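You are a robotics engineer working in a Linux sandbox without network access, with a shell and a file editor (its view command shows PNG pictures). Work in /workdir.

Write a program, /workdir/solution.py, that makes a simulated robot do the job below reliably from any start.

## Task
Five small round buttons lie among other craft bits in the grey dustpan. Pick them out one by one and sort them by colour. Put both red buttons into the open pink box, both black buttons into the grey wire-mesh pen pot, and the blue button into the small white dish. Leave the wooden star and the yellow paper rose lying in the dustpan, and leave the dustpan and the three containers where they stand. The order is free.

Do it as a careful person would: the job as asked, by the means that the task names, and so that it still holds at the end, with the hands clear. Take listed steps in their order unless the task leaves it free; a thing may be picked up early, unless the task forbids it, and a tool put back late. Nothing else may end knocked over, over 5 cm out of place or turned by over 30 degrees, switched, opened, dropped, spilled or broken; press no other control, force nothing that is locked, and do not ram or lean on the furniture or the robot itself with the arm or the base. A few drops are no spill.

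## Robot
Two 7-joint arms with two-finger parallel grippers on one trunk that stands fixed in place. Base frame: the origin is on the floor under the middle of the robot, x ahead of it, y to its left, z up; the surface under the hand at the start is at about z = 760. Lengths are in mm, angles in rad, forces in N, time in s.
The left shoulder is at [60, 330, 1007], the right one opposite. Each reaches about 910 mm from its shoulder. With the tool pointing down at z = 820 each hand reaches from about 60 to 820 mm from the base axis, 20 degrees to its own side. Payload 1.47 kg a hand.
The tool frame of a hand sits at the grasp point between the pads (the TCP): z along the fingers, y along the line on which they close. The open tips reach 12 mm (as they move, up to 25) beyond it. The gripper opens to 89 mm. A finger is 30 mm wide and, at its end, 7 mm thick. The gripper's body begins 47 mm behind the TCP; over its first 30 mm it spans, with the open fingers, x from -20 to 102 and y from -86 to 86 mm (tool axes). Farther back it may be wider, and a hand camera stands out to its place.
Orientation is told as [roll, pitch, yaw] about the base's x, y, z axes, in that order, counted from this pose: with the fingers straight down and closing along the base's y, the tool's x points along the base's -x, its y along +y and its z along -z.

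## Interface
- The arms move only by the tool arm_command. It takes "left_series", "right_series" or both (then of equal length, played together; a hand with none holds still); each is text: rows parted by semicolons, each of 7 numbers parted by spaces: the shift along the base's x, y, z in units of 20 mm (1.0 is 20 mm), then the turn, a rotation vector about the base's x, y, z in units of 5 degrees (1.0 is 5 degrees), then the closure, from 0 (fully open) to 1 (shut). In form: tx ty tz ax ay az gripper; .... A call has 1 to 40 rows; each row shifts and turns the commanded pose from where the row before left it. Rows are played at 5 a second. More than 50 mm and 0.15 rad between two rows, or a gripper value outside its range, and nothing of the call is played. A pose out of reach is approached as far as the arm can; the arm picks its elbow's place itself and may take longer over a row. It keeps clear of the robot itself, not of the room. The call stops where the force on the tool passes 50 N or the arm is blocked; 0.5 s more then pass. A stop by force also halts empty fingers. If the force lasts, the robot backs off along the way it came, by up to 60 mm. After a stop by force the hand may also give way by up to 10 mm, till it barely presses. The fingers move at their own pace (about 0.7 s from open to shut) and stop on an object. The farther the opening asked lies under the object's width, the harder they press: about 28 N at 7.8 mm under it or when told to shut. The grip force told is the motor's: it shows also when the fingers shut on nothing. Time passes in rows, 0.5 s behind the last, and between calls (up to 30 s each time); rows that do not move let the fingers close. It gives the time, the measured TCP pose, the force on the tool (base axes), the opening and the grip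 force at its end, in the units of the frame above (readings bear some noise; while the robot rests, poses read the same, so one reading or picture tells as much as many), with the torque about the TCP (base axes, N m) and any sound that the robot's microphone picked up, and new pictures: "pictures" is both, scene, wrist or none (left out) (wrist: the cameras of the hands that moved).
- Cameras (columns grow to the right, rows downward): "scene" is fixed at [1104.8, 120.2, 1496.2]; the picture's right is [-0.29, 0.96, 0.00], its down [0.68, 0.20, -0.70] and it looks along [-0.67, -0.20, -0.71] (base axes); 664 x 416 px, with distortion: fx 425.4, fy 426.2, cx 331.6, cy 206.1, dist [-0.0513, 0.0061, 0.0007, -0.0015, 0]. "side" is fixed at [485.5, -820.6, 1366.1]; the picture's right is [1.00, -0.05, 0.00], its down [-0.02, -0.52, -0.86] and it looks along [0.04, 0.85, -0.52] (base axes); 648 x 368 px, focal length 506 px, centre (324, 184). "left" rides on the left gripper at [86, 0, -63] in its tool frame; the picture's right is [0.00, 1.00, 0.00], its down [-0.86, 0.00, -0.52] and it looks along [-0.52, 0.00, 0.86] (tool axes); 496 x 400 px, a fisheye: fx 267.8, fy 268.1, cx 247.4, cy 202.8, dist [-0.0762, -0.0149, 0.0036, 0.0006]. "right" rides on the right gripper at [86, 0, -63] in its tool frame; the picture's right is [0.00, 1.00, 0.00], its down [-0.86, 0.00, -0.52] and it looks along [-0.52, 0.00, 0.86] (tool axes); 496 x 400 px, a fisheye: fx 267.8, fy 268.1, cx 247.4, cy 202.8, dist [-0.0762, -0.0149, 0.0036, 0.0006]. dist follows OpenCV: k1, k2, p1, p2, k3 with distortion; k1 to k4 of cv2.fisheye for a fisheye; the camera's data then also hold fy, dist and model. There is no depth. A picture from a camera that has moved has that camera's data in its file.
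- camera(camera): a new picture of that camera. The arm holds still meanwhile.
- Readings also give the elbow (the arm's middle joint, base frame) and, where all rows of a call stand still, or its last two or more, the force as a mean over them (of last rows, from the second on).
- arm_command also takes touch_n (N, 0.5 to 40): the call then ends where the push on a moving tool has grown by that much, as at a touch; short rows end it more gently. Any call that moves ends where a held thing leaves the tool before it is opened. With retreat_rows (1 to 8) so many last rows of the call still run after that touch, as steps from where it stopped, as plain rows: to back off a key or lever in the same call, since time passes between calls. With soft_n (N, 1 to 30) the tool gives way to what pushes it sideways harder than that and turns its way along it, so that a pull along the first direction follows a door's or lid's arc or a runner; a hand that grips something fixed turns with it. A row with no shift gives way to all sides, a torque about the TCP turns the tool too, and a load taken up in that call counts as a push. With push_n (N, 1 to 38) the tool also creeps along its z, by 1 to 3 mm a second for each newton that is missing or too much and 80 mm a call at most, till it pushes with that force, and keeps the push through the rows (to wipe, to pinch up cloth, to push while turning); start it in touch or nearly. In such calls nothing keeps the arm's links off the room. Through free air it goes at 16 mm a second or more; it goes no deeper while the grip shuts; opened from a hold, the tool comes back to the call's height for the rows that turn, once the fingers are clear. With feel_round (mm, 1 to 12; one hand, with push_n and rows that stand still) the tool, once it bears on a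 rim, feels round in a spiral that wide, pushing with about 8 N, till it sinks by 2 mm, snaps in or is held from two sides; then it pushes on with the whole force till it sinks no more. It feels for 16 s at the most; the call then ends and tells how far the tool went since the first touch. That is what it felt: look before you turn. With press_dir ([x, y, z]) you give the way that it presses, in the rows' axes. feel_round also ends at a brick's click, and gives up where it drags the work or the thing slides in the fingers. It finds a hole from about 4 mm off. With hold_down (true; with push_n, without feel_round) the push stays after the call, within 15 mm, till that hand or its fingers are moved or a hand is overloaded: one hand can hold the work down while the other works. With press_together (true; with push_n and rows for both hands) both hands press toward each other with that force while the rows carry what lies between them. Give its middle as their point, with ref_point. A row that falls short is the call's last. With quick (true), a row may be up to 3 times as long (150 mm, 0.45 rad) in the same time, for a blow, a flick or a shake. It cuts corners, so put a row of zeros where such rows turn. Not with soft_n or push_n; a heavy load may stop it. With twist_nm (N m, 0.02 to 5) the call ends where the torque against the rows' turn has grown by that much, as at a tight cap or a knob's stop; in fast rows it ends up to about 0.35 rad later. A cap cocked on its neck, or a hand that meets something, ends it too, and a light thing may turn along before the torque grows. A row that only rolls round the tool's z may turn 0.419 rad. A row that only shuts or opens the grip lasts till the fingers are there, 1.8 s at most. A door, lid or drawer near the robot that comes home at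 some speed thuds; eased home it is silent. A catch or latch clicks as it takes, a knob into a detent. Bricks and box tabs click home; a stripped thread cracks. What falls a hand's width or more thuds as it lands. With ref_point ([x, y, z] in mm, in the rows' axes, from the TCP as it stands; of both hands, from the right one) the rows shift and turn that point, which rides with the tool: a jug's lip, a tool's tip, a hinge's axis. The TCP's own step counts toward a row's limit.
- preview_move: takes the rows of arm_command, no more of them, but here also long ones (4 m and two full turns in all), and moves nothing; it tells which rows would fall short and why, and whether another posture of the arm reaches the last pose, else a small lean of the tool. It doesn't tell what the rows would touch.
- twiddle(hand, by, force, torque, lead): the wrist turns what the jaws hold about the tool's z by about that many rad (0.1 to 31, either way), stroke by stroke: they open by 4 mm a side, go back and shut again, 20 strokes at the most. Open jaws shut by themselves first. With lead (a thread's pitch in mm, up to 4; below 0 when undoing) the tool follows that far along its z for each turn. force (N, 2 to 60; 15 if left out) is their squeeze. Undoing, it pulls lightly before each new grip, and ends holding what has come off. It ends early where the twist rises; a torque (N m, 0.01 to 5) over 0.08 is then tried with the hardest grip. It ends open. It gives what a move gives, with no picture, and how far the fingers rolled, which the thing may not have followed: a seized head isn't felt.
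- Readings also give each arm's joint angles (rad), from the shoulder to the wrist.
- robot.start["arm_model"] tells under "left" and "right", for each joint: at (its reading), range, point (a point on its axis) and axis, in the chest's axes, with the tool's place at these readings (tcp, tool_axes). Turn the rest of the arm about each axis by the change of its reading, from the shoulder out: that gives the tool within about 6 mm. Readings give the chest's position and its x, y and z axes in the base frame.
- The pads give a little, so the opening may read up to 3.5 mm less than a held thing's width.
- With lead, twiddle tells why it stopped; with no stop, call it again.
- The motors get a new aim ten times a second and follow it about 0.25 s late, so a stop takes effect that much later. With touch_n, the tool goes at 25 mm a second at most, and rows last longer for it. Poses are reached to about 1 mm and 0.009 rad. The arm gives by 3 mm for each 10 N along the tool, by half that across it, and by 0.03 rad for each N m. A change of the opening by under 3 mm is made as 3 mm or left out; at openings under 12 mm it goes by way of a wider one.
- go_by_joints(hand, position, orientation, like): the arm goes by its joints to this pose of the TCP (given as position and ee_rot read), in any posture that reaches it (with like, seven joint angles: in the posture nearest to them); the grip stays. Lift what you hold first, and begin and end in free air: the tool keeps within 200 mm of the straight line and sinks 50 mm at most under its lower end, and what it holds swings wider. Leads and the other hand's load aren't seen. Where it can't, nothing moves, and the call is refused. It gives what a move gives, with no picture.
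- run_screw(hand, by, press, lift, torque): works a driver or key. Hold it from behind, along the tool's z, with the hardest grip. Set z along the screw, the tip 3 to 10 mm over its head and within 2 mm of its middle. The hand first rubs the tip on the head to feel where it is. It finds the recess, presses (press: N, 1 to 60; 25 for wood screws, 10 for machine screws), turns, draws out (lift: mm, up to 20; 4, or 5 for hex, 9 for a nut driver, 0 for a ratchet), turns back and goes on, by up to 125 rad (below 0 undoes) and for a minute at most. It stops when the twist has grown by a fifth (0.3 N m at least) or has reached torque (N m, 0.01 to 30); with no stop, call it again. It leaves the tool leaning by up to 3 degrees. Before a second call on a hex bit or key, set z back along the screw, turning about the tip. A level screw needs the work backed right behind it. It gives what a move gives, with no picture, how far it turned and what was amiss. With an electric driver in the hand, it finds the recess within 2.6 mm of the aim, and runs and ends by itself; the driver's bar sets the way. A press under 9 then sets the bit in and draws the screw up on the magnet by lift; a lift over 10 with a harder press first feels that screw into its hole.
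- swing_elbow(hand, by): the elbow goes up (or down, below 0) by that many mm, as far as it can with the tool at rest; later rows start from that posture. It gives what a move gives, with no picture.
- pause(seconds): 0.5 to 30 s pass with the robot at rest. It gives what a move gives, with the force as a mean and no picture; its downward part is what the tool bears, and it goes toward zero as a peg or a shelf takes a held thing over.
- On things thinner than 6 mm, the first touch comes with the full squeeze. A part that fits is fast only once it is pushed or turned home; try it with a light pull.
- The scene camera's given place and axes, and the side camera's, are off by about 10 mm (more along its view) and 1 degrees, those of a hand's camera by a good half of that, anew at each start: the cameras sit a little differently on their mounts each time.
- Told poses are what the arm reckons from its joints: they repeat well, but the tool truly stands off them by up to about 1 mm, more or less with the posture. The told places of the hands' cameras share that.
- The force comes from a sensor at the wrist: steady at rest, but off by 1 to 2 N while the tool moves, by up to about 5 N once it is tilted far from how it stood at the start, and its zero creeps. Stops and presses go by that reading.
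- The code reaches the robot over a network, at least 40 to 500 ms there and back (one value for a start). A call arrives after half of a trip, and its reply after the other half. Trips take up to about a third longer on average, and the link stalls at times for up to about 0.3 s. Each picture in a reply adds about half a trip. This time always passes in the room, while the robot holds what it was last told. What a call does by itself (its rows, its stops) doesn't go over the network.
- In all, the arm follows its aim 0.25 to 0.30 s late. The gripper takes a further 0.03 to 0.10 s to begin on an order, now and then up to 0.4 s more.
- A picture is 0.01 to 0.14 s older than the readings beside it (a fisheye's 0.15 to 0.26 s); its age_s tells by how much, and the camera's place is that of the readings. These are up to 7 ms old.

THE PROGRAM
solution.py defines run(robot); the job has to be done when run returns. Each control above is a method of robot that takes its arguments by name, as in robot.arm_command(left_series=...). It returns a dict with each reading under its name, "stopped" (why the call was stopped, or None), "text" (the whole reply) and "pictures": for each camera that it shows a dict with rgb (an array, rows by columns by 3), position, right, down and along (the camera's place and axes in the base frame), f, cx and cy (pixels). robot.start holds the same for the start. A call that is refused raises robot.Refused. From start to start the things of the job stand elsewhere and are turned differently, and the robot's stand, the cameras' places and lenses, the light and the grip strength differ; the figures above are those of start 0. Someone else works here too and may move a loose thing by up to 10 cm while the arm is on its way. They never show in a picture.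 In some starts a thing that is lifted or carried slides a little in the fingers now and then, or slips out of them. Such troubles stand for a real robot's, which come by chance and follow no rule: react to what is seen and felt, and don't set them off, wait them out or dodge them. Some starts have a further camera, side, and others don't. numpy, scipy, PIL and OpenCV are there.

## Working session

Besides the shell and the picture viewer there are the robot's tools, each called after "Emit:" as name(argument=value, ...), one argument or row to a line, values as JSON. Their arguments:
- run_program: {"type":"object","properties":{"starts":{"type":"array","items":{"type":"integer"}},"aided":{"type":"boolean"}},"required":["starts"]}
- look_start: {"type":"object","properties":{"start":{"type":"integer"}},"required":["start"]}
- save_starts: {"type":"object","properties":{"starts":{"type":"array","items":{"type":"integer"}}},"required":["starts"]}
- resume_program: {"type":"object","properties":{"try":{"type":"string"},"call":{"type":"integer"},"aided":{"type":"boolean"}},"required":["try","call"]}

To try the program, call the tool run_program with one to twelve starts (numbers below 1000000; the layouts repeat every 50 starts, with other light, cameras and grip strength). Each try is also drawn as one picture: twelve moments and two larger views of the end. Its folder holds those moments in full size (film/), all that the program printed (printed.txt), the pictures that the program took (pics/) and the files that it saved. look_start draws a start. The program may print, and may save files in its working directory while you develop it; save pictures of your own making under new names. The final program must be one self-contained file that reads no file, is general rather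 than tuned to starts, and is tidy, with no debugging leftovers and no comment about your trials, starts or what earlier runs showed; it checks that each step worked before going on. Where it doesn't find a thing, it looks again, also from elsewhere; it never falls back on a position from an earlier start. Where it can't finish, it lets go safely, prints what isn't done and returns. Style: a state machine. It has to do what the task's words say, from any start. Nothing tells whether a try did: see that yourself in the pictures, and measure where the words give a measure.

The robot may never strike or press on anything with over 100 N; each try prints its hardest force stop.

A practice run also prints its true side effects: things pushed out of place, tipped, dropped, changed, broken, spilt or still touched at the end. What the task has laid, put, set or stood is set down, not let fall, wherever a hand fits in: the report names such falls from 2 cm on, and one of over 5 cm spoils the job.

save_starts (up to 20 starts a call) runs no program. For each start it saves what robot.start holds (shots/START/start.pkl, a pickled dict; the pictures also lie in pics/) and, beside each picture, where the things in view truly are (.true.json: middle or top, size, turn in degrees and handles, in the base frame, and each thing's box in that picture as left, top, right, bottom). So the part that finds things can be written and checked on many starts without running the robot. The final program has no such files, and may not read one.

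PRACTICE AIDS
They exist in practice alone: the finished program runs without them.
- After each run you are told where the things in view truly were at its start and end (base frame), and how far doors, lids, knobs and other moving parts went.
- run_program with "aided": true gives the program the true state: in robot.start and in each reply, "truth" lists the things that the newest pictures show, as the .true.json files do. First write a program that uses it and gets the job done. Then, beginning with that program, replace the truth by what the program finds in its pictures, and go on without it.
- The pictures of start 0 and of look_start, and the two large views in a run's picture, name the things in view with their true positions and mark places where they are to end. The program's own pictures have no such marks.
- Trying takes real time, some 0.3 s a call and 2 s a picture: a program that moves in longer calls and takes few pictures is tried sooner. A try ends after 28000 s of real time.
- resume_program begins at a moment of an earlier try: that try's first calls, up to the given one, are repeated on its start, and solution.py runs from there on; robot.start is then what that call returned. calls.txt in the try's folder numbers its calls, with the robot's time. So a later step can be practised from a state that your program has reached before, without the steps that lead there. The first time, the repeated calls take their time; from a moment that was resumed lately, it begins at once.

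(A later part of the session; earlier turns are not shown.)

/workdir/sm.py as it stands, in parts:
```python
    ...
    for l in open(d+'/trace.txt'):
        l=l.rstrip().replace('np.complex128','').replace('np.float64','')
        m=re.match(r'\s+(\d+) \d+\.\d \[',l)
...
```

Emit:
run_program(
  starts=[102,103,106,107,108,109,110,111,112,113,114,115],
  aided=true,
)

```text
start 102: the program ran to its end; ended at 239 s after 90 calls; force stops 0; side effects: none; picture: runs/016_start102/film.png
truly, at the start (base frame, mm): button middle [497.0, 170.0, 765.0], turned -90.0 degrees; gift box middle [657.0, 120.0, 780.0], turned -90.0 degrees; button middle [377.0, 170.0, 765.0], turned -90.0 degrees; button middle [377.0, 100.0, 766.0], turned -90.0 degrees; pen pot middle [521.0, -142.0, 809.0], turned -53.0 degrees; button middle [437.0, 110.0, 766.0], turned -90.0 degrees; button middle [497.0, 100.0, 766.0], turned -90.0 degrees; bead dish middle [672.0, -155.0, 775.0], turned -15.0 degrees; rolled paper rose middle [437.0, 185.0, 769.0], turned -90.0 degrees; dustpan middle [437.0, 178.0, 792.0], turned -90.0 degrees; wooden star middle [537.0, 138.0, 766.0], turned -90.0 degrees; masking tape roll middle [420.0, -300.0, 769.0], turned -90.0 degrees
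truly, at the end (base frame, mm): button middle [653.0, 118.0, 764.0], turned -96.0 degrees; gift box middle [657.0, 120.0, 780.0], turned -90.0 degrees; button middle [656.0, 70.0, 764.0], turned -35.0 degrees; button middle [520.0, -139.0, 766.0], turned -128.0 degrees; pen pot middle [521.0, -140.0, 809.0], turned -53.0 degrees; button middle [522.0, -137.0, 769.0], turned -115.0 degrees; button middle [673.0, -152.0, 770.0], turned -77.0 degrees; bead dish middle [672.0, -155.0, 775.0], turned -15.0 degrees; masking tape roll middle [420.0, -300.0, 769.0], turned -90.0 degrees; green paper sheet middle [650.0, -368.0, 762.0], its own corners [[541.0, -223.0, 761.0], [549.0, -518.0, 770.0], [759.0, -511.0, 774.0], [751.0, -217.0, 761.0]], 100% lying open; glue bottle cap middle [825.0, -225.0, 880.0], turned -105.0 degrees; cardboard base middle [349.0, 678.0, 765.0], turned 0.0 degrees; gift box lid middle [340.0, -500.0, 768.0], turned -90.0 degrees
truly, parts that move: printer print key slides from 0 (shut) to 2 (open) mm: -0 at the start, -0 to -0 on the way, -0 at the end; glue gun stand turns from 0 (shut) to 95 (open) degrees: 0.2 at the start, 0.2 to 0.2 on the way, 0.2 at the end; printer power key slides from 0 (shut) to 2 (open) mm: -0 at the start, -0 to -0 on the way, -0 at the end
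a red button slipped out of the fingers
all buttons sorted
cpu 16 misses 1

start 103: the program ran to its end; ended at 230 s after 78 calls; force stops 0; side effects: none; picture: runs/016_start103/film.png
truly, at the start (base frame, mm): button middle [430.0, -12.0, 765.0], turned -90.0 degrees; gift box middle [590.0, -62.0, 780.0], turned -90.0 degrees; button middle [310.0, -12.0, 765.0], turned -90.0 degrees; button middle [310.0, -82.0, 766.0], turned -90.0 degrees; pen pot middle [314.0, -323.0, 809.0], turned 170.0 degrees; button middle [370.0, -72.0, 766.0], turned -90.0 degrees; button middle [430.0, -82.0, 766.0], turned -90.0 degrees; bead dish middle [715.0, -259.0, 775.0], turned 173.0 degrees; masking tape roll middle [420.0, -400.0, 769.0], turned -90.0 degrees; dustpan middle [370.0, -4.0, 792.0], turned -90.0 degrees; rolled paper rose middle [370.0, 3.0, 769.0], turned -90.0 degrees; wooden star middle [470.0, -44.0, 766.0], turned -90.0 degrees; gift box lid middle [340.0, -600.0, 768.0], turned -90.0 degrees
truly, at the end (base frame, mm): button middle [592.0, -111.0, 764.0], turned -94.0 degrees; gift box middle [590.0, -62.0, 780.0], turned -90.0 degrees; button middle [591.0, -60.0, 764.0], turned -130.0 degrees; button middle [308.0, -318.0, 766.0], turned -94.0 degrees; pen pot middle [314.0, -323.0, 809.0], turned 170.0 degrees; button middle [310.0, -335.0, 768.0], turned -164.0 degrees; button middle [708.0, -259.0, 770.0], turned -93.0 degrees; bead dish middle [713.0, -258.0, 775.0], turned 171.0 degrees; wooden star middle [469.0, -43.0, 766.0], turned -90.0 degrees; dustpan middle [370.0, -3.0, 792.0], turned -90.0 degrees; masking tape roll middle [420.0, -400.0, 769.0], turned -90.0 degrees; rolled paper rose middle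 [370.0, 4.0, 769.0], turned -90.0 degrees; cardboard base middle [349.0, 578.0, 765.0], turned 0.0 degrees; glue bottle cap middle [825.0, -325.0, 880.0], turned -105.0 degrees
truly, parts that move: printer print key slides from 0 (shut) to 2 (open) mm: -0 at the start, -0 to -0 on the way, -0 at the end; printer power key slides from 0 (shut) to 2 (open) mm: -0 at the start, -0 to -0 on the way, -0 at the end; glue gun stand turns from 0 (shut) to 95 (open) degrees: 0.2 at the start, 0.2 to 0.2 on the way, 0.2 at the end
all buttons sorted
cpu 15 misses 1

start 106: the program ran to its end; ended at 241 s after 91 calls; force stops 0; side effects: none; picture: runs/016_start106/film.png
truly, at the start (base frame, mm): button middle [480.0, 201.0, 765.0], turned -90.0 degrees; gift box middle [756.0, 63.0, 780.0], turned -101.0 degrees; button middle [360.0, 201.0, 765.0], turned -90.0 degrees; button middle [360.0, 131.0, 766.0], turned -90.0 degrees; pen pot middle [555.0, -101.0, 809.0], turned 54.0 degrees; button middle [420.0, 141.0, 766.0], turned -90.0 degrees; button middle [480.0, 131.0, 766.0], turned -90.0 degrees; bead dish middle [790.0, -162.0, 775.0], turned 113.0 degrees; rolled paper rose middle [420.0, 216.0, 769.0], turned -90.0 degrees; dustpan middle [420.0, 209.0, 792.0], turned -90.0 degrees; wooden star middle [520.0, 169.0, 766.0], turned -90.0 degrees
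truly, at the end (base frame, mm): button middle [755.0, 63.0, 764.0], turned -155.0 degrees; gift box middle [756.0, 63.0, 780.0], turned -101.0 degrees; button middle [746.0, 13.0, 764.0], turned -114.0 degrees; button middle [554.0, -101.0, 766.0], turned -140.0 degrees; pen pot middle [555.0, -101.0, 809.0], turned 55.0 degrees; button middle [566.0, -114.0, 768.0], turned -132.0 degrees; button middle [882.0, -156.0, 770.0], turned 140.0 degrees; bead dish middle [874.0, -160.0, 775.0], turned 123.0 degrees; masking tape roll middle [470.0, -350.0, 769.0], turned -90.0 degrees; cardboard base middle [399.0, 628.0, 765.0], turned 0.0 degrees; green paper sheet middle [700.0, -418.0, 762.0], its own corners [[591.0, -273.0, 761.0], [599.0, -568.0, 770.0], [809.0, -561.0, 774.0], [801.0, -267.0, 761.0]], 100% lying open
truly, parts that move: printer print key slides from 0 (shut) to 2 (open) mm: -0 at the start, -0 to -0 on the way, -0 at the end; glue gun stand turns from 0 (shut) to 95 (open) degrees: 0.2 at the start, 0.2 to 0.2 on the way, 0.2 at the end; printer power key slides from 0 (shut) to 2 (open) mm: -0 at the start, -0 to -0 on the way, -0 at the end
a black button slipped out of the fingers
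a blue button slipped out of the fingers
all buttons sorted
cpu 16 misses 0

start 107: the program ran to its end; ended at 236 s after 82 calls; force stops 0; side effects: none; picture: runs/016_start107/film.png
truly, at the start (base frame, mm): button middle [523.0, 120.0, 765.0], turned -90.0 degrees; gift box middle [683.0, 70.0, 780.0], turned -90.0 degrees; button middle [403.0, 120.0, 765.0], turned -90.0 degrees; button middle [403.0, 50.0, 766.0], turned -90.0 degrees; pen pot middle [550.0, -175.0, 809.0], turned -130.0 degrees; button middle [463.0, 60.0, 766.0], turned -90.0 degrees; button middle [523.0, 50.0, 766.0], turned -90.0 degrees; bead dish middle [845.0, -28.0, 775.0], turned 5.0 degrees; dustpan middle [463.0, 128.0, 792.0], turned -90.0 degrees; rolled paper rose middle [463.0, 135.0, 769.0], turned -90.0 degrees; wooden star middle [563.0, 88.0, 766.0], turned -90.0 degrees; masking tape roll middle [470.0, -350.0, 769.0], turned -90.0 degrees
truly, at the end (base frame, mm): button middle [683.0, 68.0, 764.0], turned -148.0 degrees; gift box middle [683.0, 70.0, 780.0], turned -90.0 degrees; button middle [652.0, 93.0, 764.0], turned -151.0 degrees; button middle [549.0, -175.0, 766.0], turned -116.0 degrees; pen pot middle [550.0, -175.0, 809.0], turned -129.0 degrees; button middle [533.0, -163.0, 768.0], turned -103.0 degrees; button middle [846.0, -31.0, 770.0], turned -149.0 degrees; bead dish middle [845.0, -28.0, 775.0], turned 5.0 degrees; masking tape roll middle [470.0, -350.0, 769.0], turned -90.0 degrees; cardboard base middle [399.0, 628.0, 765.0], turned 0.0 degrees; dustpan middle [464.0, 131.0, 792.0], turned -91.0 degrees; wooden star middle [563.0, 90.0, 766.0], turned -91.0 degrees; green paper sheet middle [700.0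, -418.0, 762.0], its own corners [[591.0, -273.0, 761.0], [599.0, -568.0, 770.0], [809.0, -561.0, 774.0], [801.0, -267.0, 761.0]], 100% lying open; rolled paper rose middle [464.0, 139.0, 769.0], turned -91.0 degrees
truly, parts that move: printer print key slides from 0 (shut) to 2 (open) mm: -0 at the start, -0 to -0 on the way, -0 at the end; printer power key slides from 0 (shut) to 2 (open) mm: -0 at the start, -0 to -0 on the way, -0 at the end; printer lid turns from 0 (shut) to 105 (open) degrees: -0 at the start, -0 to -0 on the way, -0 at the end
all buttons sorted
cpu 15 misses 1

start 108: the program ran to its end; ended at 227 s after 82 calls; force stops 0; side effects: none; picture: runs/016_start108/film.png
truly, at the start (base frame, mm): button middle [430.0, 144.0, 765.0], turned -90.0 degrees; gift box middle [590.0, 94.0, 780.0], turned -90.0 degrees; button middle [310.0, 144.0, 765.0], turned -90.0 degrees; button middle [310.0, 74.0, 766.0], turned -90.0 degrees; pen pot middle [286.0, -92.0, 809.0], turned 110.0 degrees; button middle [370.0, 84.0, 766.0], turned -90.0 degrees; button middle [430.0, 74.0, 766.0], turned -90.0 degrees; bead dish middle [830.0, -134.0, 775.0], turned -18.0 degrees; masking tape roll middle [420.0, -400.0, 769.0], turned -90.0 degrees; rolled paper rose middle [370.0, 159.0, 769.0], turned -90.0 degrees; dustpan middle [370.0, 152.0, 792.0], turned -90.0 degrees; wooden star middle [470.0, 112.0, 766.0], turned -90.0 degrees
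truly, at the end (base frame, mm): button middle [590.0, 94.0, 764.0], turned -148.0 degrees; gift box middle [590.0, 94.0, 780.0], turned -90.0 degrees; button middle [561.0, 67.0, 764.0], turned -159.0 degrees; button middle [288.0, -94.0, 766.0], turned -84.0 degrees; pen pot middle [288.0, -94.0, 809.0], turned 111.0 degrees; button middle [282.0, -97.0, 769.0], turned -117.0 degrees; button middle [830.0, -137.0, 770.0], turned -123.0 degrees; bead dish middle [830.0, -134.0, 775.0], turned -18.0 degrees; masking tape roll middle [420.0, -400.0, 769.0], turned -90.0 degrees; cardboard base middle [349.0, 578.0, 765.0], turned 0.0 degrees; wooden star middle [470.0, 113.0, 766.0], turned -90.0 degrees; glue bottle cap middle [825.0, -325.0, 880.0], turned -105.0 degrees; dustpan middle [371.0, 153.0, 792.0], turned -90.0 degrees
truly, parts that move: printer print key slides from 0 (shut) to 2 (open) mm: -0 at the start, -0 to -0 on the way, -0 at the end; printer power key slides from 0 (shut) to 2 (open) mm: -0 at the start, -0 to -0 on the way, -0 at the end; printer lid turns from 0 (shut) to 105 (open) degrees: -0 at the start, -0 to -0 on the way, -0 at the end
all buttons sorted
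cpu 16 misses 1

start 109: the program ran to its end; ended at 208 s after 75 calls; force stops 0; side effects: none; picture: runs/016_start109/film.png
truly, at the start (base frame, mm): button middle [430.0, 40.0, 765.0], turned -90.0 degrees; gift box middle [590.0, -10.0, 780.0], turned -90.0 degrees; button middle [310.0, 40.0, 765.0], turned -90.0 degrees; button middle [310.0, -30.0, 766.0], turned -90.0 degrees; pen pot middle [294.0, -284.0, 809.0], turned 138.0 degrees; button middle [370.0, -20.0, 766.0], turned -90.0 degrees; button middle [430.0, -30.0, 766.0], turned -90.0 degrees; bead dish middle [751.0, -104.0, 775.0], turned 63.0 degrees; rolled paper rose middle [370.0, 55.0, 769.0], turned -90.0 degrees; masking tape roll middle [420.0, -350.0, 769.0], turned -90.0 degrees; dustpan middle [370.0, 48.0, 792.0], turned -90.0 degrees; wooden star middle [470.0, 8.0, 766.0], turned -90.0 degrees
truly, at the end (base frame, mm): button middle [586.0, -12.0, 764.0], turned -149.0 degrees; gift box middle [590.0, -10.0, 780.0], turned -90.0 degrees; button middle [587.0, -61.0, 764.0], turned -74.0 degrees; button middle [295.0, -282.0, 766.0], turned -98.0 degrees; pen pot middle [294.0, -284.0, 809.0], turned 139.0 degrees; button middle [295.0, -277.0, 769.0], turned -96.0 degrees; button middle [752.0, -103.0, 770.0], turned -111.0 degrees; bead dish middle [751.0, -104.0, 775.0], turned 63.0 degrees; masking tape roll middle [420.0, -350.0, 769.0], turned -90.0 degrees; wooden star middle [468.0, 10.0, 766.0], turned -90.0 degrees; dustpan middle [368.0, 50.0, 792.0], turned -90.0 degrees; cardboard base middle [349.0, 628.0, 765.0], turned 0.0 degrees; rolled paper rose middle [368.0, 57.0, 769.0], turned -90.0 degrees; green paper sheet middle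 [650.0, -418.0, 762.0], its own corners [[541.0, -273.0, 761.0], [549.0, -568.0, 770.0], [759.0, -561.0, 774.0], [751.0, -267.0, 761.0]], 100% lying open; glue bottle cap middle [825.0, -275.0, 880.0], turned -105.0 degrees
truly, parts that move: printer print key slides from 0 (shut) to 2 (open) mm: -0 at the start, -0 to -0 on the way, -0 at the end; printer power key slides from 0 (shut) to 2 (open) mm: -0 at the start, -0 to -0 on the way, -0 at the end
all buttons sorted
cpu 14 misses 0

start 110: the program ran to its end; ended at 250 s after 91 calls; force stops 0; side effects: none; picture: runs/016_start110/film.png
truly, at the start (base frame, mm): button middle [430.0, 9.0, 765.0], turned -90.0 degrees; gift box middle [588.0, 109.0, 780.0], turned 85.0 degrees; button middle [310.0, 9.0, 765.0], turned -90.0 degrees; button middle [310.0, -61.0, 766.0], turned -90.0 degrees; pen pot middle [662.0, -178.0, 809.0], turned 6.0 degrees; button middle [370.0, -51.0, 766.0], turned -90.0 degrees; button middle [430.0, -61.0, 766.0], turned -90.0 degrees; bead dish middle [797.0, -168.0, 775.0], turned 153.0 degrees; rolled paper rose middle [370.0, 24.0, 769.0], turned -90.0 degrees; dustpan middle [370.0, 17.0, 792.0], turned -90.0 degrees; wooden star middle [470.0, -23.0, 766.0], turned -90.0 degrees; masking tape roll middle [420.0, -400.0, 769.0], turned -90.0 degrees
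truly, at the end (base frame, mm): button middle [588.0, 108.0, 764.0], turned -62.0 degrees; gift box middle [588.0, 109.0, 780.0], turned 85.0 degrees; button middle [581.0, 58.0, 764.0], turned -92.0 degrees; button middle [661.0, -163.0, 766.0], turned -76.0 degrees; pen pot middle [661.0, -177.0, 809.0], turned 5.0 degrees; button middle [661.0, -199.0, 766.0], turned 108.0 degrees; button middle [796.0, -168.0, 770.0], turned -115.0 degrees; bead dish middle [797.0, -168.0, 775.0], turned 153.0 degrees; wooden star middle [467.0, -14.0, 766.0], turned -89.0 degrees; dustpan middle [366.0, 25.0, 792.0], turned -89.0 degrees; masking tape roll middle [420.0, -400.0, 769.0], turned -90.0 degrees; cardboard base middle [349.0, 578.0, 765.0], turned 0.0 degrees; rolled paper rose middle [365.0, 33.0, 769.0], turned -90.0 degrees; glue bottle cap middle [825.0, -325.0, 880.0], turned -105.0 degrees
truly, parts that move: printer print key slides from 0 (shut) to 2 (open) mm: -0 at the start, -0 to -0 on the way, -0 at the end; printer power key slides from 0 (shut) to 2 (open) mm: -0 at the start, -0 to -0 on the way, -0 at the end
a black button slipped out of the fingers
a red button slipped out of the fingers
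all buttons sorted
cpu 17 misses 0

start 111: the program ran to its end; ended at 270 s after 92 calls; force stops 0; side effects: none; picture: runs/016_start111/film.png
truly, at the start (base frame, mm): button middle [480.0, -12.0, 765.0], turned -90.0 degrees; gift box middle [640.0, -62.0, 780.0], turned -90.0 degrees; button middle [360.0, -12.0, 765.0], turned -90.0 degrees; button middle [360.0, -82.0, 766.0], turned -90.0 degrees; pen pot middle [431.0, -273.0, 809.0], turned -177.0 degrees; button middle [420.0, -72.0, 766.0], turned -90.0 degrees; button middle [480.0, -82.0, 766.0], turned -90.0 degrees; bead dish middle [656.0, -236.0, 775.0], turned -1.0 degrees; rolled paper rose middle [420.0, 3.0, 769.0], turned -90.0 degrees; dustpan middle [420.0, -4.0, 792.0], turned -90.0 degrees; masking tape roll middle [470.0, -400.0, 769.0], turned -90.0 degrees; wooden star middle [520.0, -44.0, 766.0], turned -90.0 degrees; gift box lid middle [390.0, -600.0, 768.0], turned -90.0 degrees
truly, at the end (base frame, mm): button middle [611.0, -38.0, 764.0], turned 137.0 degrees; gift box middle [640.0, -62.0, 780.0], turned -90.0 degrees; button middle [639.0, -64.0, 764.0], turned -129.0 degrees; button middle [435.0, -269.0, 766.0], turned -120.0 degrees; pen pot middle [431.0, -274.0, 809.0], turned -177.0 degrees; button middle [417.0, -253.0, 766.0], turned -176.0 degrees; button middle [658.0, -236.0, 770.0], turned -113.0 degrees; bead dish middle [656.0, -236.0, 775.0], turned -1.0 degrees; dustpan middle [419.0, 0.0, 792.0], turned -90.0 degrees; wooden star middle [519.0, -40.0, 766.0], turned -90.0 degrees; masking tape roll middle [470.0, -400.0, 769.0], turned -90.0 degrees; rolled paper rose middle [419.0, 7.0, 769.0], turned -90.0 degrees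; cardboard base middle [399.0, 578.0, 765.0], turned 0.0 degrees
truly, parts that move: printer print key slides from 0 (shut) to 2 (open) mm: -0 at the start, -0 to -0 on the way, -0 at the end
a black button slipped out of the fingers
a red button slipped out of the fingers
a red button slipped out of the fingers
all buttons sorted
cpu 19 misses 0

start 112: the program ran to its end; ended at 222 s after 75 calls; force stops 0; side effects: none; picture: runs/016_start112/film.png
truly, at the start (base frame, mm): button middle [430.0, 7.0, 765.0], turned -90.0 degrees; gift box middle [759.0, -127.0, 780.0], turned -96.0 degrees; button middle [310.0, 7.0, 765.0], turned -90.0 degrees; button middle [310.0, -63.0, 766.0], turned -90.0 degrees; pen pot middle [318.0, -263.0, 809.0], turned 49.0 degrees; button middle [370.0, -53.0, 766.0], turned -90.0 degrees; button middle [430.0, -63.0, 766.0], turned -90.0 degrees; bead dish middle [569.0, -152.0, 775.0], turned -69.0 degrees; rolled paper rose middle [370.0, 22.0, 769.0], turned -90.0 degrees; dustpan middle [370.0, 15.0, 792.0], turned -90.0 degrees; wooden star middle [470.0, -25.0, 766.0], turned -90.0 degrees; masking tape roll middle [420.0, -400.0, 769.0], turned -90.0 degrees
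truly, at the end (base frame, mm): button middle [759.0, -129.0, 764.0], turned -163.0 degrees; gift box middle [759.0, -127.0, 780.0], turned -96.0 degrees; button middle [725.0, -149.0, 764.0], turned -142.0 degrees; button middle [314.0, -263.0, 766.0], turned -87.0 degrees; pen pot middle [316.0, -262.0, 809.0], turned 49.0 degrees; button middle [315.0, -279.0, 768.0], turned -75.0 degrees; button middle [570.0, -150.0, 770.0], turned -108.0 degrees; bead dish middle [569.0, -152.0, 775.0], turned -69.0 degrees; wooden star middle [471.0, -23.0, 766.0], turned -91.0 degrees; dustpan middle [372.0, 19.0, 792.0], turned -91.0 degrees; masking tape roll middle [420.0, -400.0, 769.0], turned -90.0 degrees; rolled paper rose middle [372.0, 26.0, 769.0], turned -91.0 degrees; cardboard base middle [349.0, 578.0, 765.0], turned 0.0 degrees; glue bottle cap middle [825.0, -325.0, 880.0], turned -105.0 degrees
truly, parts that move: printer print key slides from 0 (shut) to 2 (open) mm: -0 at the start, -0 to -0 on the way, -0 at the end; printer power key slides from 0 (shut) to 2 (open) mm: -0 at the start, -0 to -0 on the way, -0 at the end
all buttons sorted
cpu 14 misses 0

start 113: the program ran to its end; ended at 236 s after 75 calls; force stops 0; side effects: none; picture: runs/016_start113/film.png
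truly, at the start (base frame, mm): button middle [480.0, 158.0, 765.0], turned -90.0 degrees; gift box middle [818.0, -39.0, 780.0], turned 149.0 degrees; button middle [360.0, 158.0, 765.0], turned -90.0 degrees; button middle [360.0, 88.0, 766.0], turned -90.0 degrees; pen pot middle [471.0, -102.0, 809.0], turned 158.0 degrees; button middle [420.0, 98.0, 766.0], turned -90.0 degrees; button middle [480.0, 88.0, 766.0], turned -90.0 degrees; bead dish middle [600.0, -201.0, 775.0], turned -53.0 degrees; rolled paper rose middle [420.0, 173.0, 769.0], turned -90.0 degrees; dustpan middle [420.0, 166.0, 792.0], turned -90.0 degrees; wooden star middle [520.0, 126.0, 766.0], turned -90.0 degrees; masking tape roll middle [470.0, -350.0, 769.0], turned -90.0 degrees
truly, at the end (base frame, mm): button middle [818.0, -40.0, 764.0], turned -159.0 degrees; gift box middle [818.0, -39.0, 780.0], turned 149.0 degrees; button middle [812.0, -2.0, 764.0], turned -162.0 degrees; button middle [469.0, -102.0, 766.0], turned -89.0 degrees; pen pot middle [470.0, -102.0, 809.0], turned 159.0 degrees; button middle [472.0, -104.0, 769.0], turned -137.0 degrees; button middle [602.0, -201.0, 770.0], turned -122.0 degrees; bead dish middle [600.0, -201.0, 775.0], turned -53.0 degrees; masking tape roll middle [470.0, -350.0, 769.0], turned -90.0 degrees; cardboard base middle [399.0, 628.0, 765.0], turned 0.0 degrees; dustpan middle [419.0, 167.0, 792.0], turned -90.0 degrees; green paper sheet middle [700.0, -418.0, 762.0], its own corners [[591.0, -273.0, 761.0], [599.0, -568.0, 770.0], [809.0, -561.0, 774.0], [801.0, -267.0, 761.0]], 100% lying open; wooden star middle [519.0, 127.0, 766.0], turned -90.0 degrees
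truly, parts that move: printer print key slides from 0 (shut) to 2 (open) mm: -0 at the start, -0 to -0 on the way, -0 at the end; printer power key slides from 0 (shut) to 2 (open) mm: -0 at the start, -0 to -0 on the way, -0 at the end
all buttons sorted
cpu 14 misses 0

start 114: the program ran to its end; ended at 253 s after 91 calls; force stops 0; side effects: none; picture: runs/016_start114/film.png
truly, at the start (base frame, mm): button middle [491.0, 120.0, 765.0], turned -90.0 degrees; gift box middle [657.0, 112.0, 780.0], turned -81.0 degrees; button middle [371.0, 120.0, 765.0], turned -90.0 degrees; button middle [371.0, 50.0, 766.0], turned -90.0 degrees; pen pot middle [375.0, -231.0, 809.0], turned 56.0 degrees; button middle [431.0, 60.0, 766.0], turned -90.0 degrees; button middle [491.0, 50.0, 766.0], turned -90.0 degrees; bead dish middle [616.0, -129.0, 775.0], turned -44.0 degrees; rolled paper rose middle [431.0, 135.0, 769.0], turned -90.0 degrees; dustpan middle [431.0, 128.0, 792.0], turned -90.0 degrees; wooden star middle [531.0, 88.0, 766.0], turned -90.0 degrees; masking tape roll middle [520.0, -350.0, 769.0], turned -90.0 degrees
truly, at the end (base frame, mm): button middle [653.0, 111.0, 764.0], turned -161.0 degrees; gift box middle [657.0, 112.0, 780.0], turned -81.0 degrees; button middle [664.0, 63.0, 764.0], turned -70.0 degrees; button middle [376.0, -226.0, 766.0], turned -122.0 degrees; pen pot middle [375.0, -227.0, 809.0], turned 58.0 degrees; button middle [389.0, -208.0, 766.0], turned -97.0 degrees; button middle [617.0, -128.0, 770.0], turned -110.0 degrees; bead dish middle [616.0, -129.0, 775.0], turned -44.0 degrees; masking tape roll middle [520.0, -350.0, 769.0], turned -90.0 degrees; dustpan middle [429.0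, 131.0, 792.0], turned -90.0 degrees; wooden star middle [529.0, 91.0, 766.0], turned -90.0 degrees; cardboard base middle [449.0, 628.0, 765.0], turned 0.0 degrees; rolled paper rose middle [429.0, 138.0, 769.0], turned -90.0 degrees
a red button slipped out of the fingers
all buttons sorted
cpu 17 misses 1

start 115: the program ran to its end; ended at 210 s after 75 calls; force stops 0; side effects: none; picture: runs/016_start115/film.png
truly, at the start (base frame, mm): button middle [480.0, 213.0, 765.0], turned -90.0 degrees; gift box middle [640.0, 163.0, 780.0], turned -90.0 degrees; button middle [360.0, 213.0, 765.0], turned -90.0 degrees; button middle [360.0, 143.0, 766.0], turned -90.0 degrees; pen pot middle [382.0, -227.0, 809.0], turned 88.0 degrees; button middle [420.0, 153.0, 766.0], turned -90.0 degrees; button middle [480.0, 143.0, 766.0], turned -90.0 degrees; bead dish middle [712.0, -21.0, 775.0], turned -90.0 degrees; dustpan middle [420.0, 221.0, 792.0], turned -90.0 degrees; rolled paper rose middle [420.0, 228.0, 769.0], turned -90.0 degrees; wooden star middle [520.0, 181.0, 766.0], turned -90.0 degrees
truly, at the end (base frame, mm): button middle [638.0, 164.0, 764.0], turned -146.0 degrees; gift box middle [640.0, 163.0, 780.0], turned -90.0 degrees; button middle [639.0, 112.0, 764.0], turned -85.0 degrees; button middle [380.0, -228.0, 766.0], turned -137.0 degrees; pen pot middle [382.0, -227.0, 809.0], turned 89.0 degrees; button middle [370.0, -209.0, 768.0], turned -127.0 degrees; button middle [713.0, -20.0, 770.0], turned -113.0 degrees; bead dish middle [712.0, -21.0, 775.0], turned -90.0 degrees; masking tape roll middle [470.0, -350.0, 769.0], turned -90.0 degrees; cardboard base middle [399.0, 628.0, 765.0], turned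 0.0 degrees; green paper sheet middle [700.0, -418.0, 762.0], its own corners [[591.0, -273.0, 761.0], [599.0, -568.0, 770.0], [809.0, -561.0, 774.0], [801.0, -267.0, 761.0]], 100% lying open; rolled paper rose middle [419.0, 230.0, 769.0], turned -90.0 degrees
truly, parts that move: printer print key slides from 0 (shut) to 2 (open) mm: -0 at the start, -0 to -0 on the way, -0 at the end; printer power key slides from 0 (shut) to 2 (open) mm: -0 at the start, -0 to -0 on the way, -0 at the end
all buttons sorted
cpu 14 misses 0
```

```bash
cd /workdir; python3 sm.py 016; grep -h -B3 "TRUTH moved" runs/016_start106/trace.txt runs/016_start110/trace.txt | grep -v locate | cut -c1-130 | sed 's/np.complex128//g' | head -60
```

```text
== 016_start102
   @48 red pan(56,-60)  err2.1 z5 tilt0 | grasp missed
   @55 red pan(4,-66)  err1.5 z6 tilt0 | OK
   @67 red pan(55,59)  err1.3 z5 tilt0 | gc LEFT dropped
   @75 red pan(-3,6)  err0.9 z6 tilt0 | OK audit finish
== 016_start103
   @36 black pan(-6,-2)  err0.5 z6 tilt0 | missed
   @39 black pan(-47,-64)  err1.3 z6 tilt0 | OK
== 016_start106
   @12 black pan(-15,60)  err1.6 z6 tilt0 | gc LEFT dropped
   @20 black pan(-165,-40)  err1.0 z2 tilt0 | OK
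   @32 blue pan(-15,-61)  err0.6 z6 tilt0 | gc LEFT dropped
   @40 blue pan(-237,-295)  err0.8 z2 tilt0 | OK
== 016_start107
      locate dish (816-47j) 0 score 0.69 err 34.7 WRONG
   @24 blue pan(-15,-59)  err0.7 z6 tilt0 | grasp missed
   @31 blue pan(-52,-24)  err1.3 z6 tilt0 | OK
== 016_start108
   @36 black pan(-4,-0)  err1.9 z6 tilt0 | grasp missed
   @43 black pan(-36,-56)  err1.7 z6 tilt0 | OK
== 016_start109
== 016_start110
   @12 black pan(-15,58)  err1.7 z6 tilt0 | gc LEFT dropped
   @20 black pan(-68,-57)  err3.1 z9 tilt10 | OK
   @56 red pan(56,-61)  err2.1 z5 tilt0 | gc LEFT dropped
   @64 red pan(3,-62)  err1.6 z6 tilt0 | OK
== 016_start111
   @12 black pan(-16,59)  err0.8 z6 tilt0 | gc LEFT dropped
   @23 blue pan(-16,-62)  err1.3 z6 tilt0 | OK
   @59 red pan(56,-62)  err1.5 z5 tilt0 | gc LEFT dropped
   @67 red pan(19,-49)  err0.9 z6 tilt0 | gc LEFT dropped
   @75 red pan(-157,-149)  err1.7 z2 tilt0 | OK audit finish
== 016_start112
      locate dish (542.5-185.5j) 0 score 0.67 err 42.7 WRONG
== 016_start113
== 016_start114
   @36 black pan(-5,-1)  err1.1 z6 tilt0 | grasp missed
   @43 black pan(-13,-92)  err1.6 z6 tilt0 | OK
   @68 red pan(55,59)  err1.2 z5 tilt0 | gc LEFT dropped
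   @76 red pan(-38,-41)  err1.2 z6 tilt0 | OK audit finish
== 016_start115
   36 98.4 [479.4, 132.0, 790.9] w 22.0 Fz 1.7   
   37 99.5 [478.9, 131.9, 799.9] w 22.0 Fz -0.2   
CARRY ('blue', (479.7+131.5j))  
   TRUTH moved dish (790-162j) (863-160j)
   38 104.8 [727.4, -115.5, 831.0] w 11.5 Fz -0.4 P stopped in row 21 (right hand): the held thing left the tool; the commanded po
DROPPED ('blue', (479.7+131.5j)) [[480.0, 201.0, 765.0, 0], [360.0, 201.0, 765.0, 0], [555.0, -101.0, 766.0, 0], [420
CHOOSE ('blue', (479.7+131.5j))  
   TRUTH moved dish (863-160j) (874-160j)
--
GRASP ('black', (424.1-115j)) [[430.0, 9.0, 765.0, 0], [310.0, 10.0, 765.0, 0], [427.0, -114.0, 769.0, 10], [369.0, -
   22 68.8 [425.5, -114.1, 801.3] w 35.5 Fz 0.3   
   23 71.3 [425.8, -114.0, 787.9] w 35.5 Fz 0.6  stopped in row 9 (right hand): the force on the tool changed by as much as was as
   TRUTH moved pan (370-45j) (369-42j)
--
GRASP ('red', (427.6-37.8j)) [[429.0, -37.0, 766.0, 0], [308.0, 15.0, 765.0, 0], [661.0, -163.0, 766.0, 0], [661.0, -
   66 183.9 [426.8, -37.7, 801.3] w 35.5 Fz 0.2   
   67 186.3 [426.8, -37.5, 787.8] w 35.5 Fz 0.1  stopped in row 9 (right hand): the force on the tool changed by as much as was as
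   TRUTH moved pan (368-40j) (367-38j)
```

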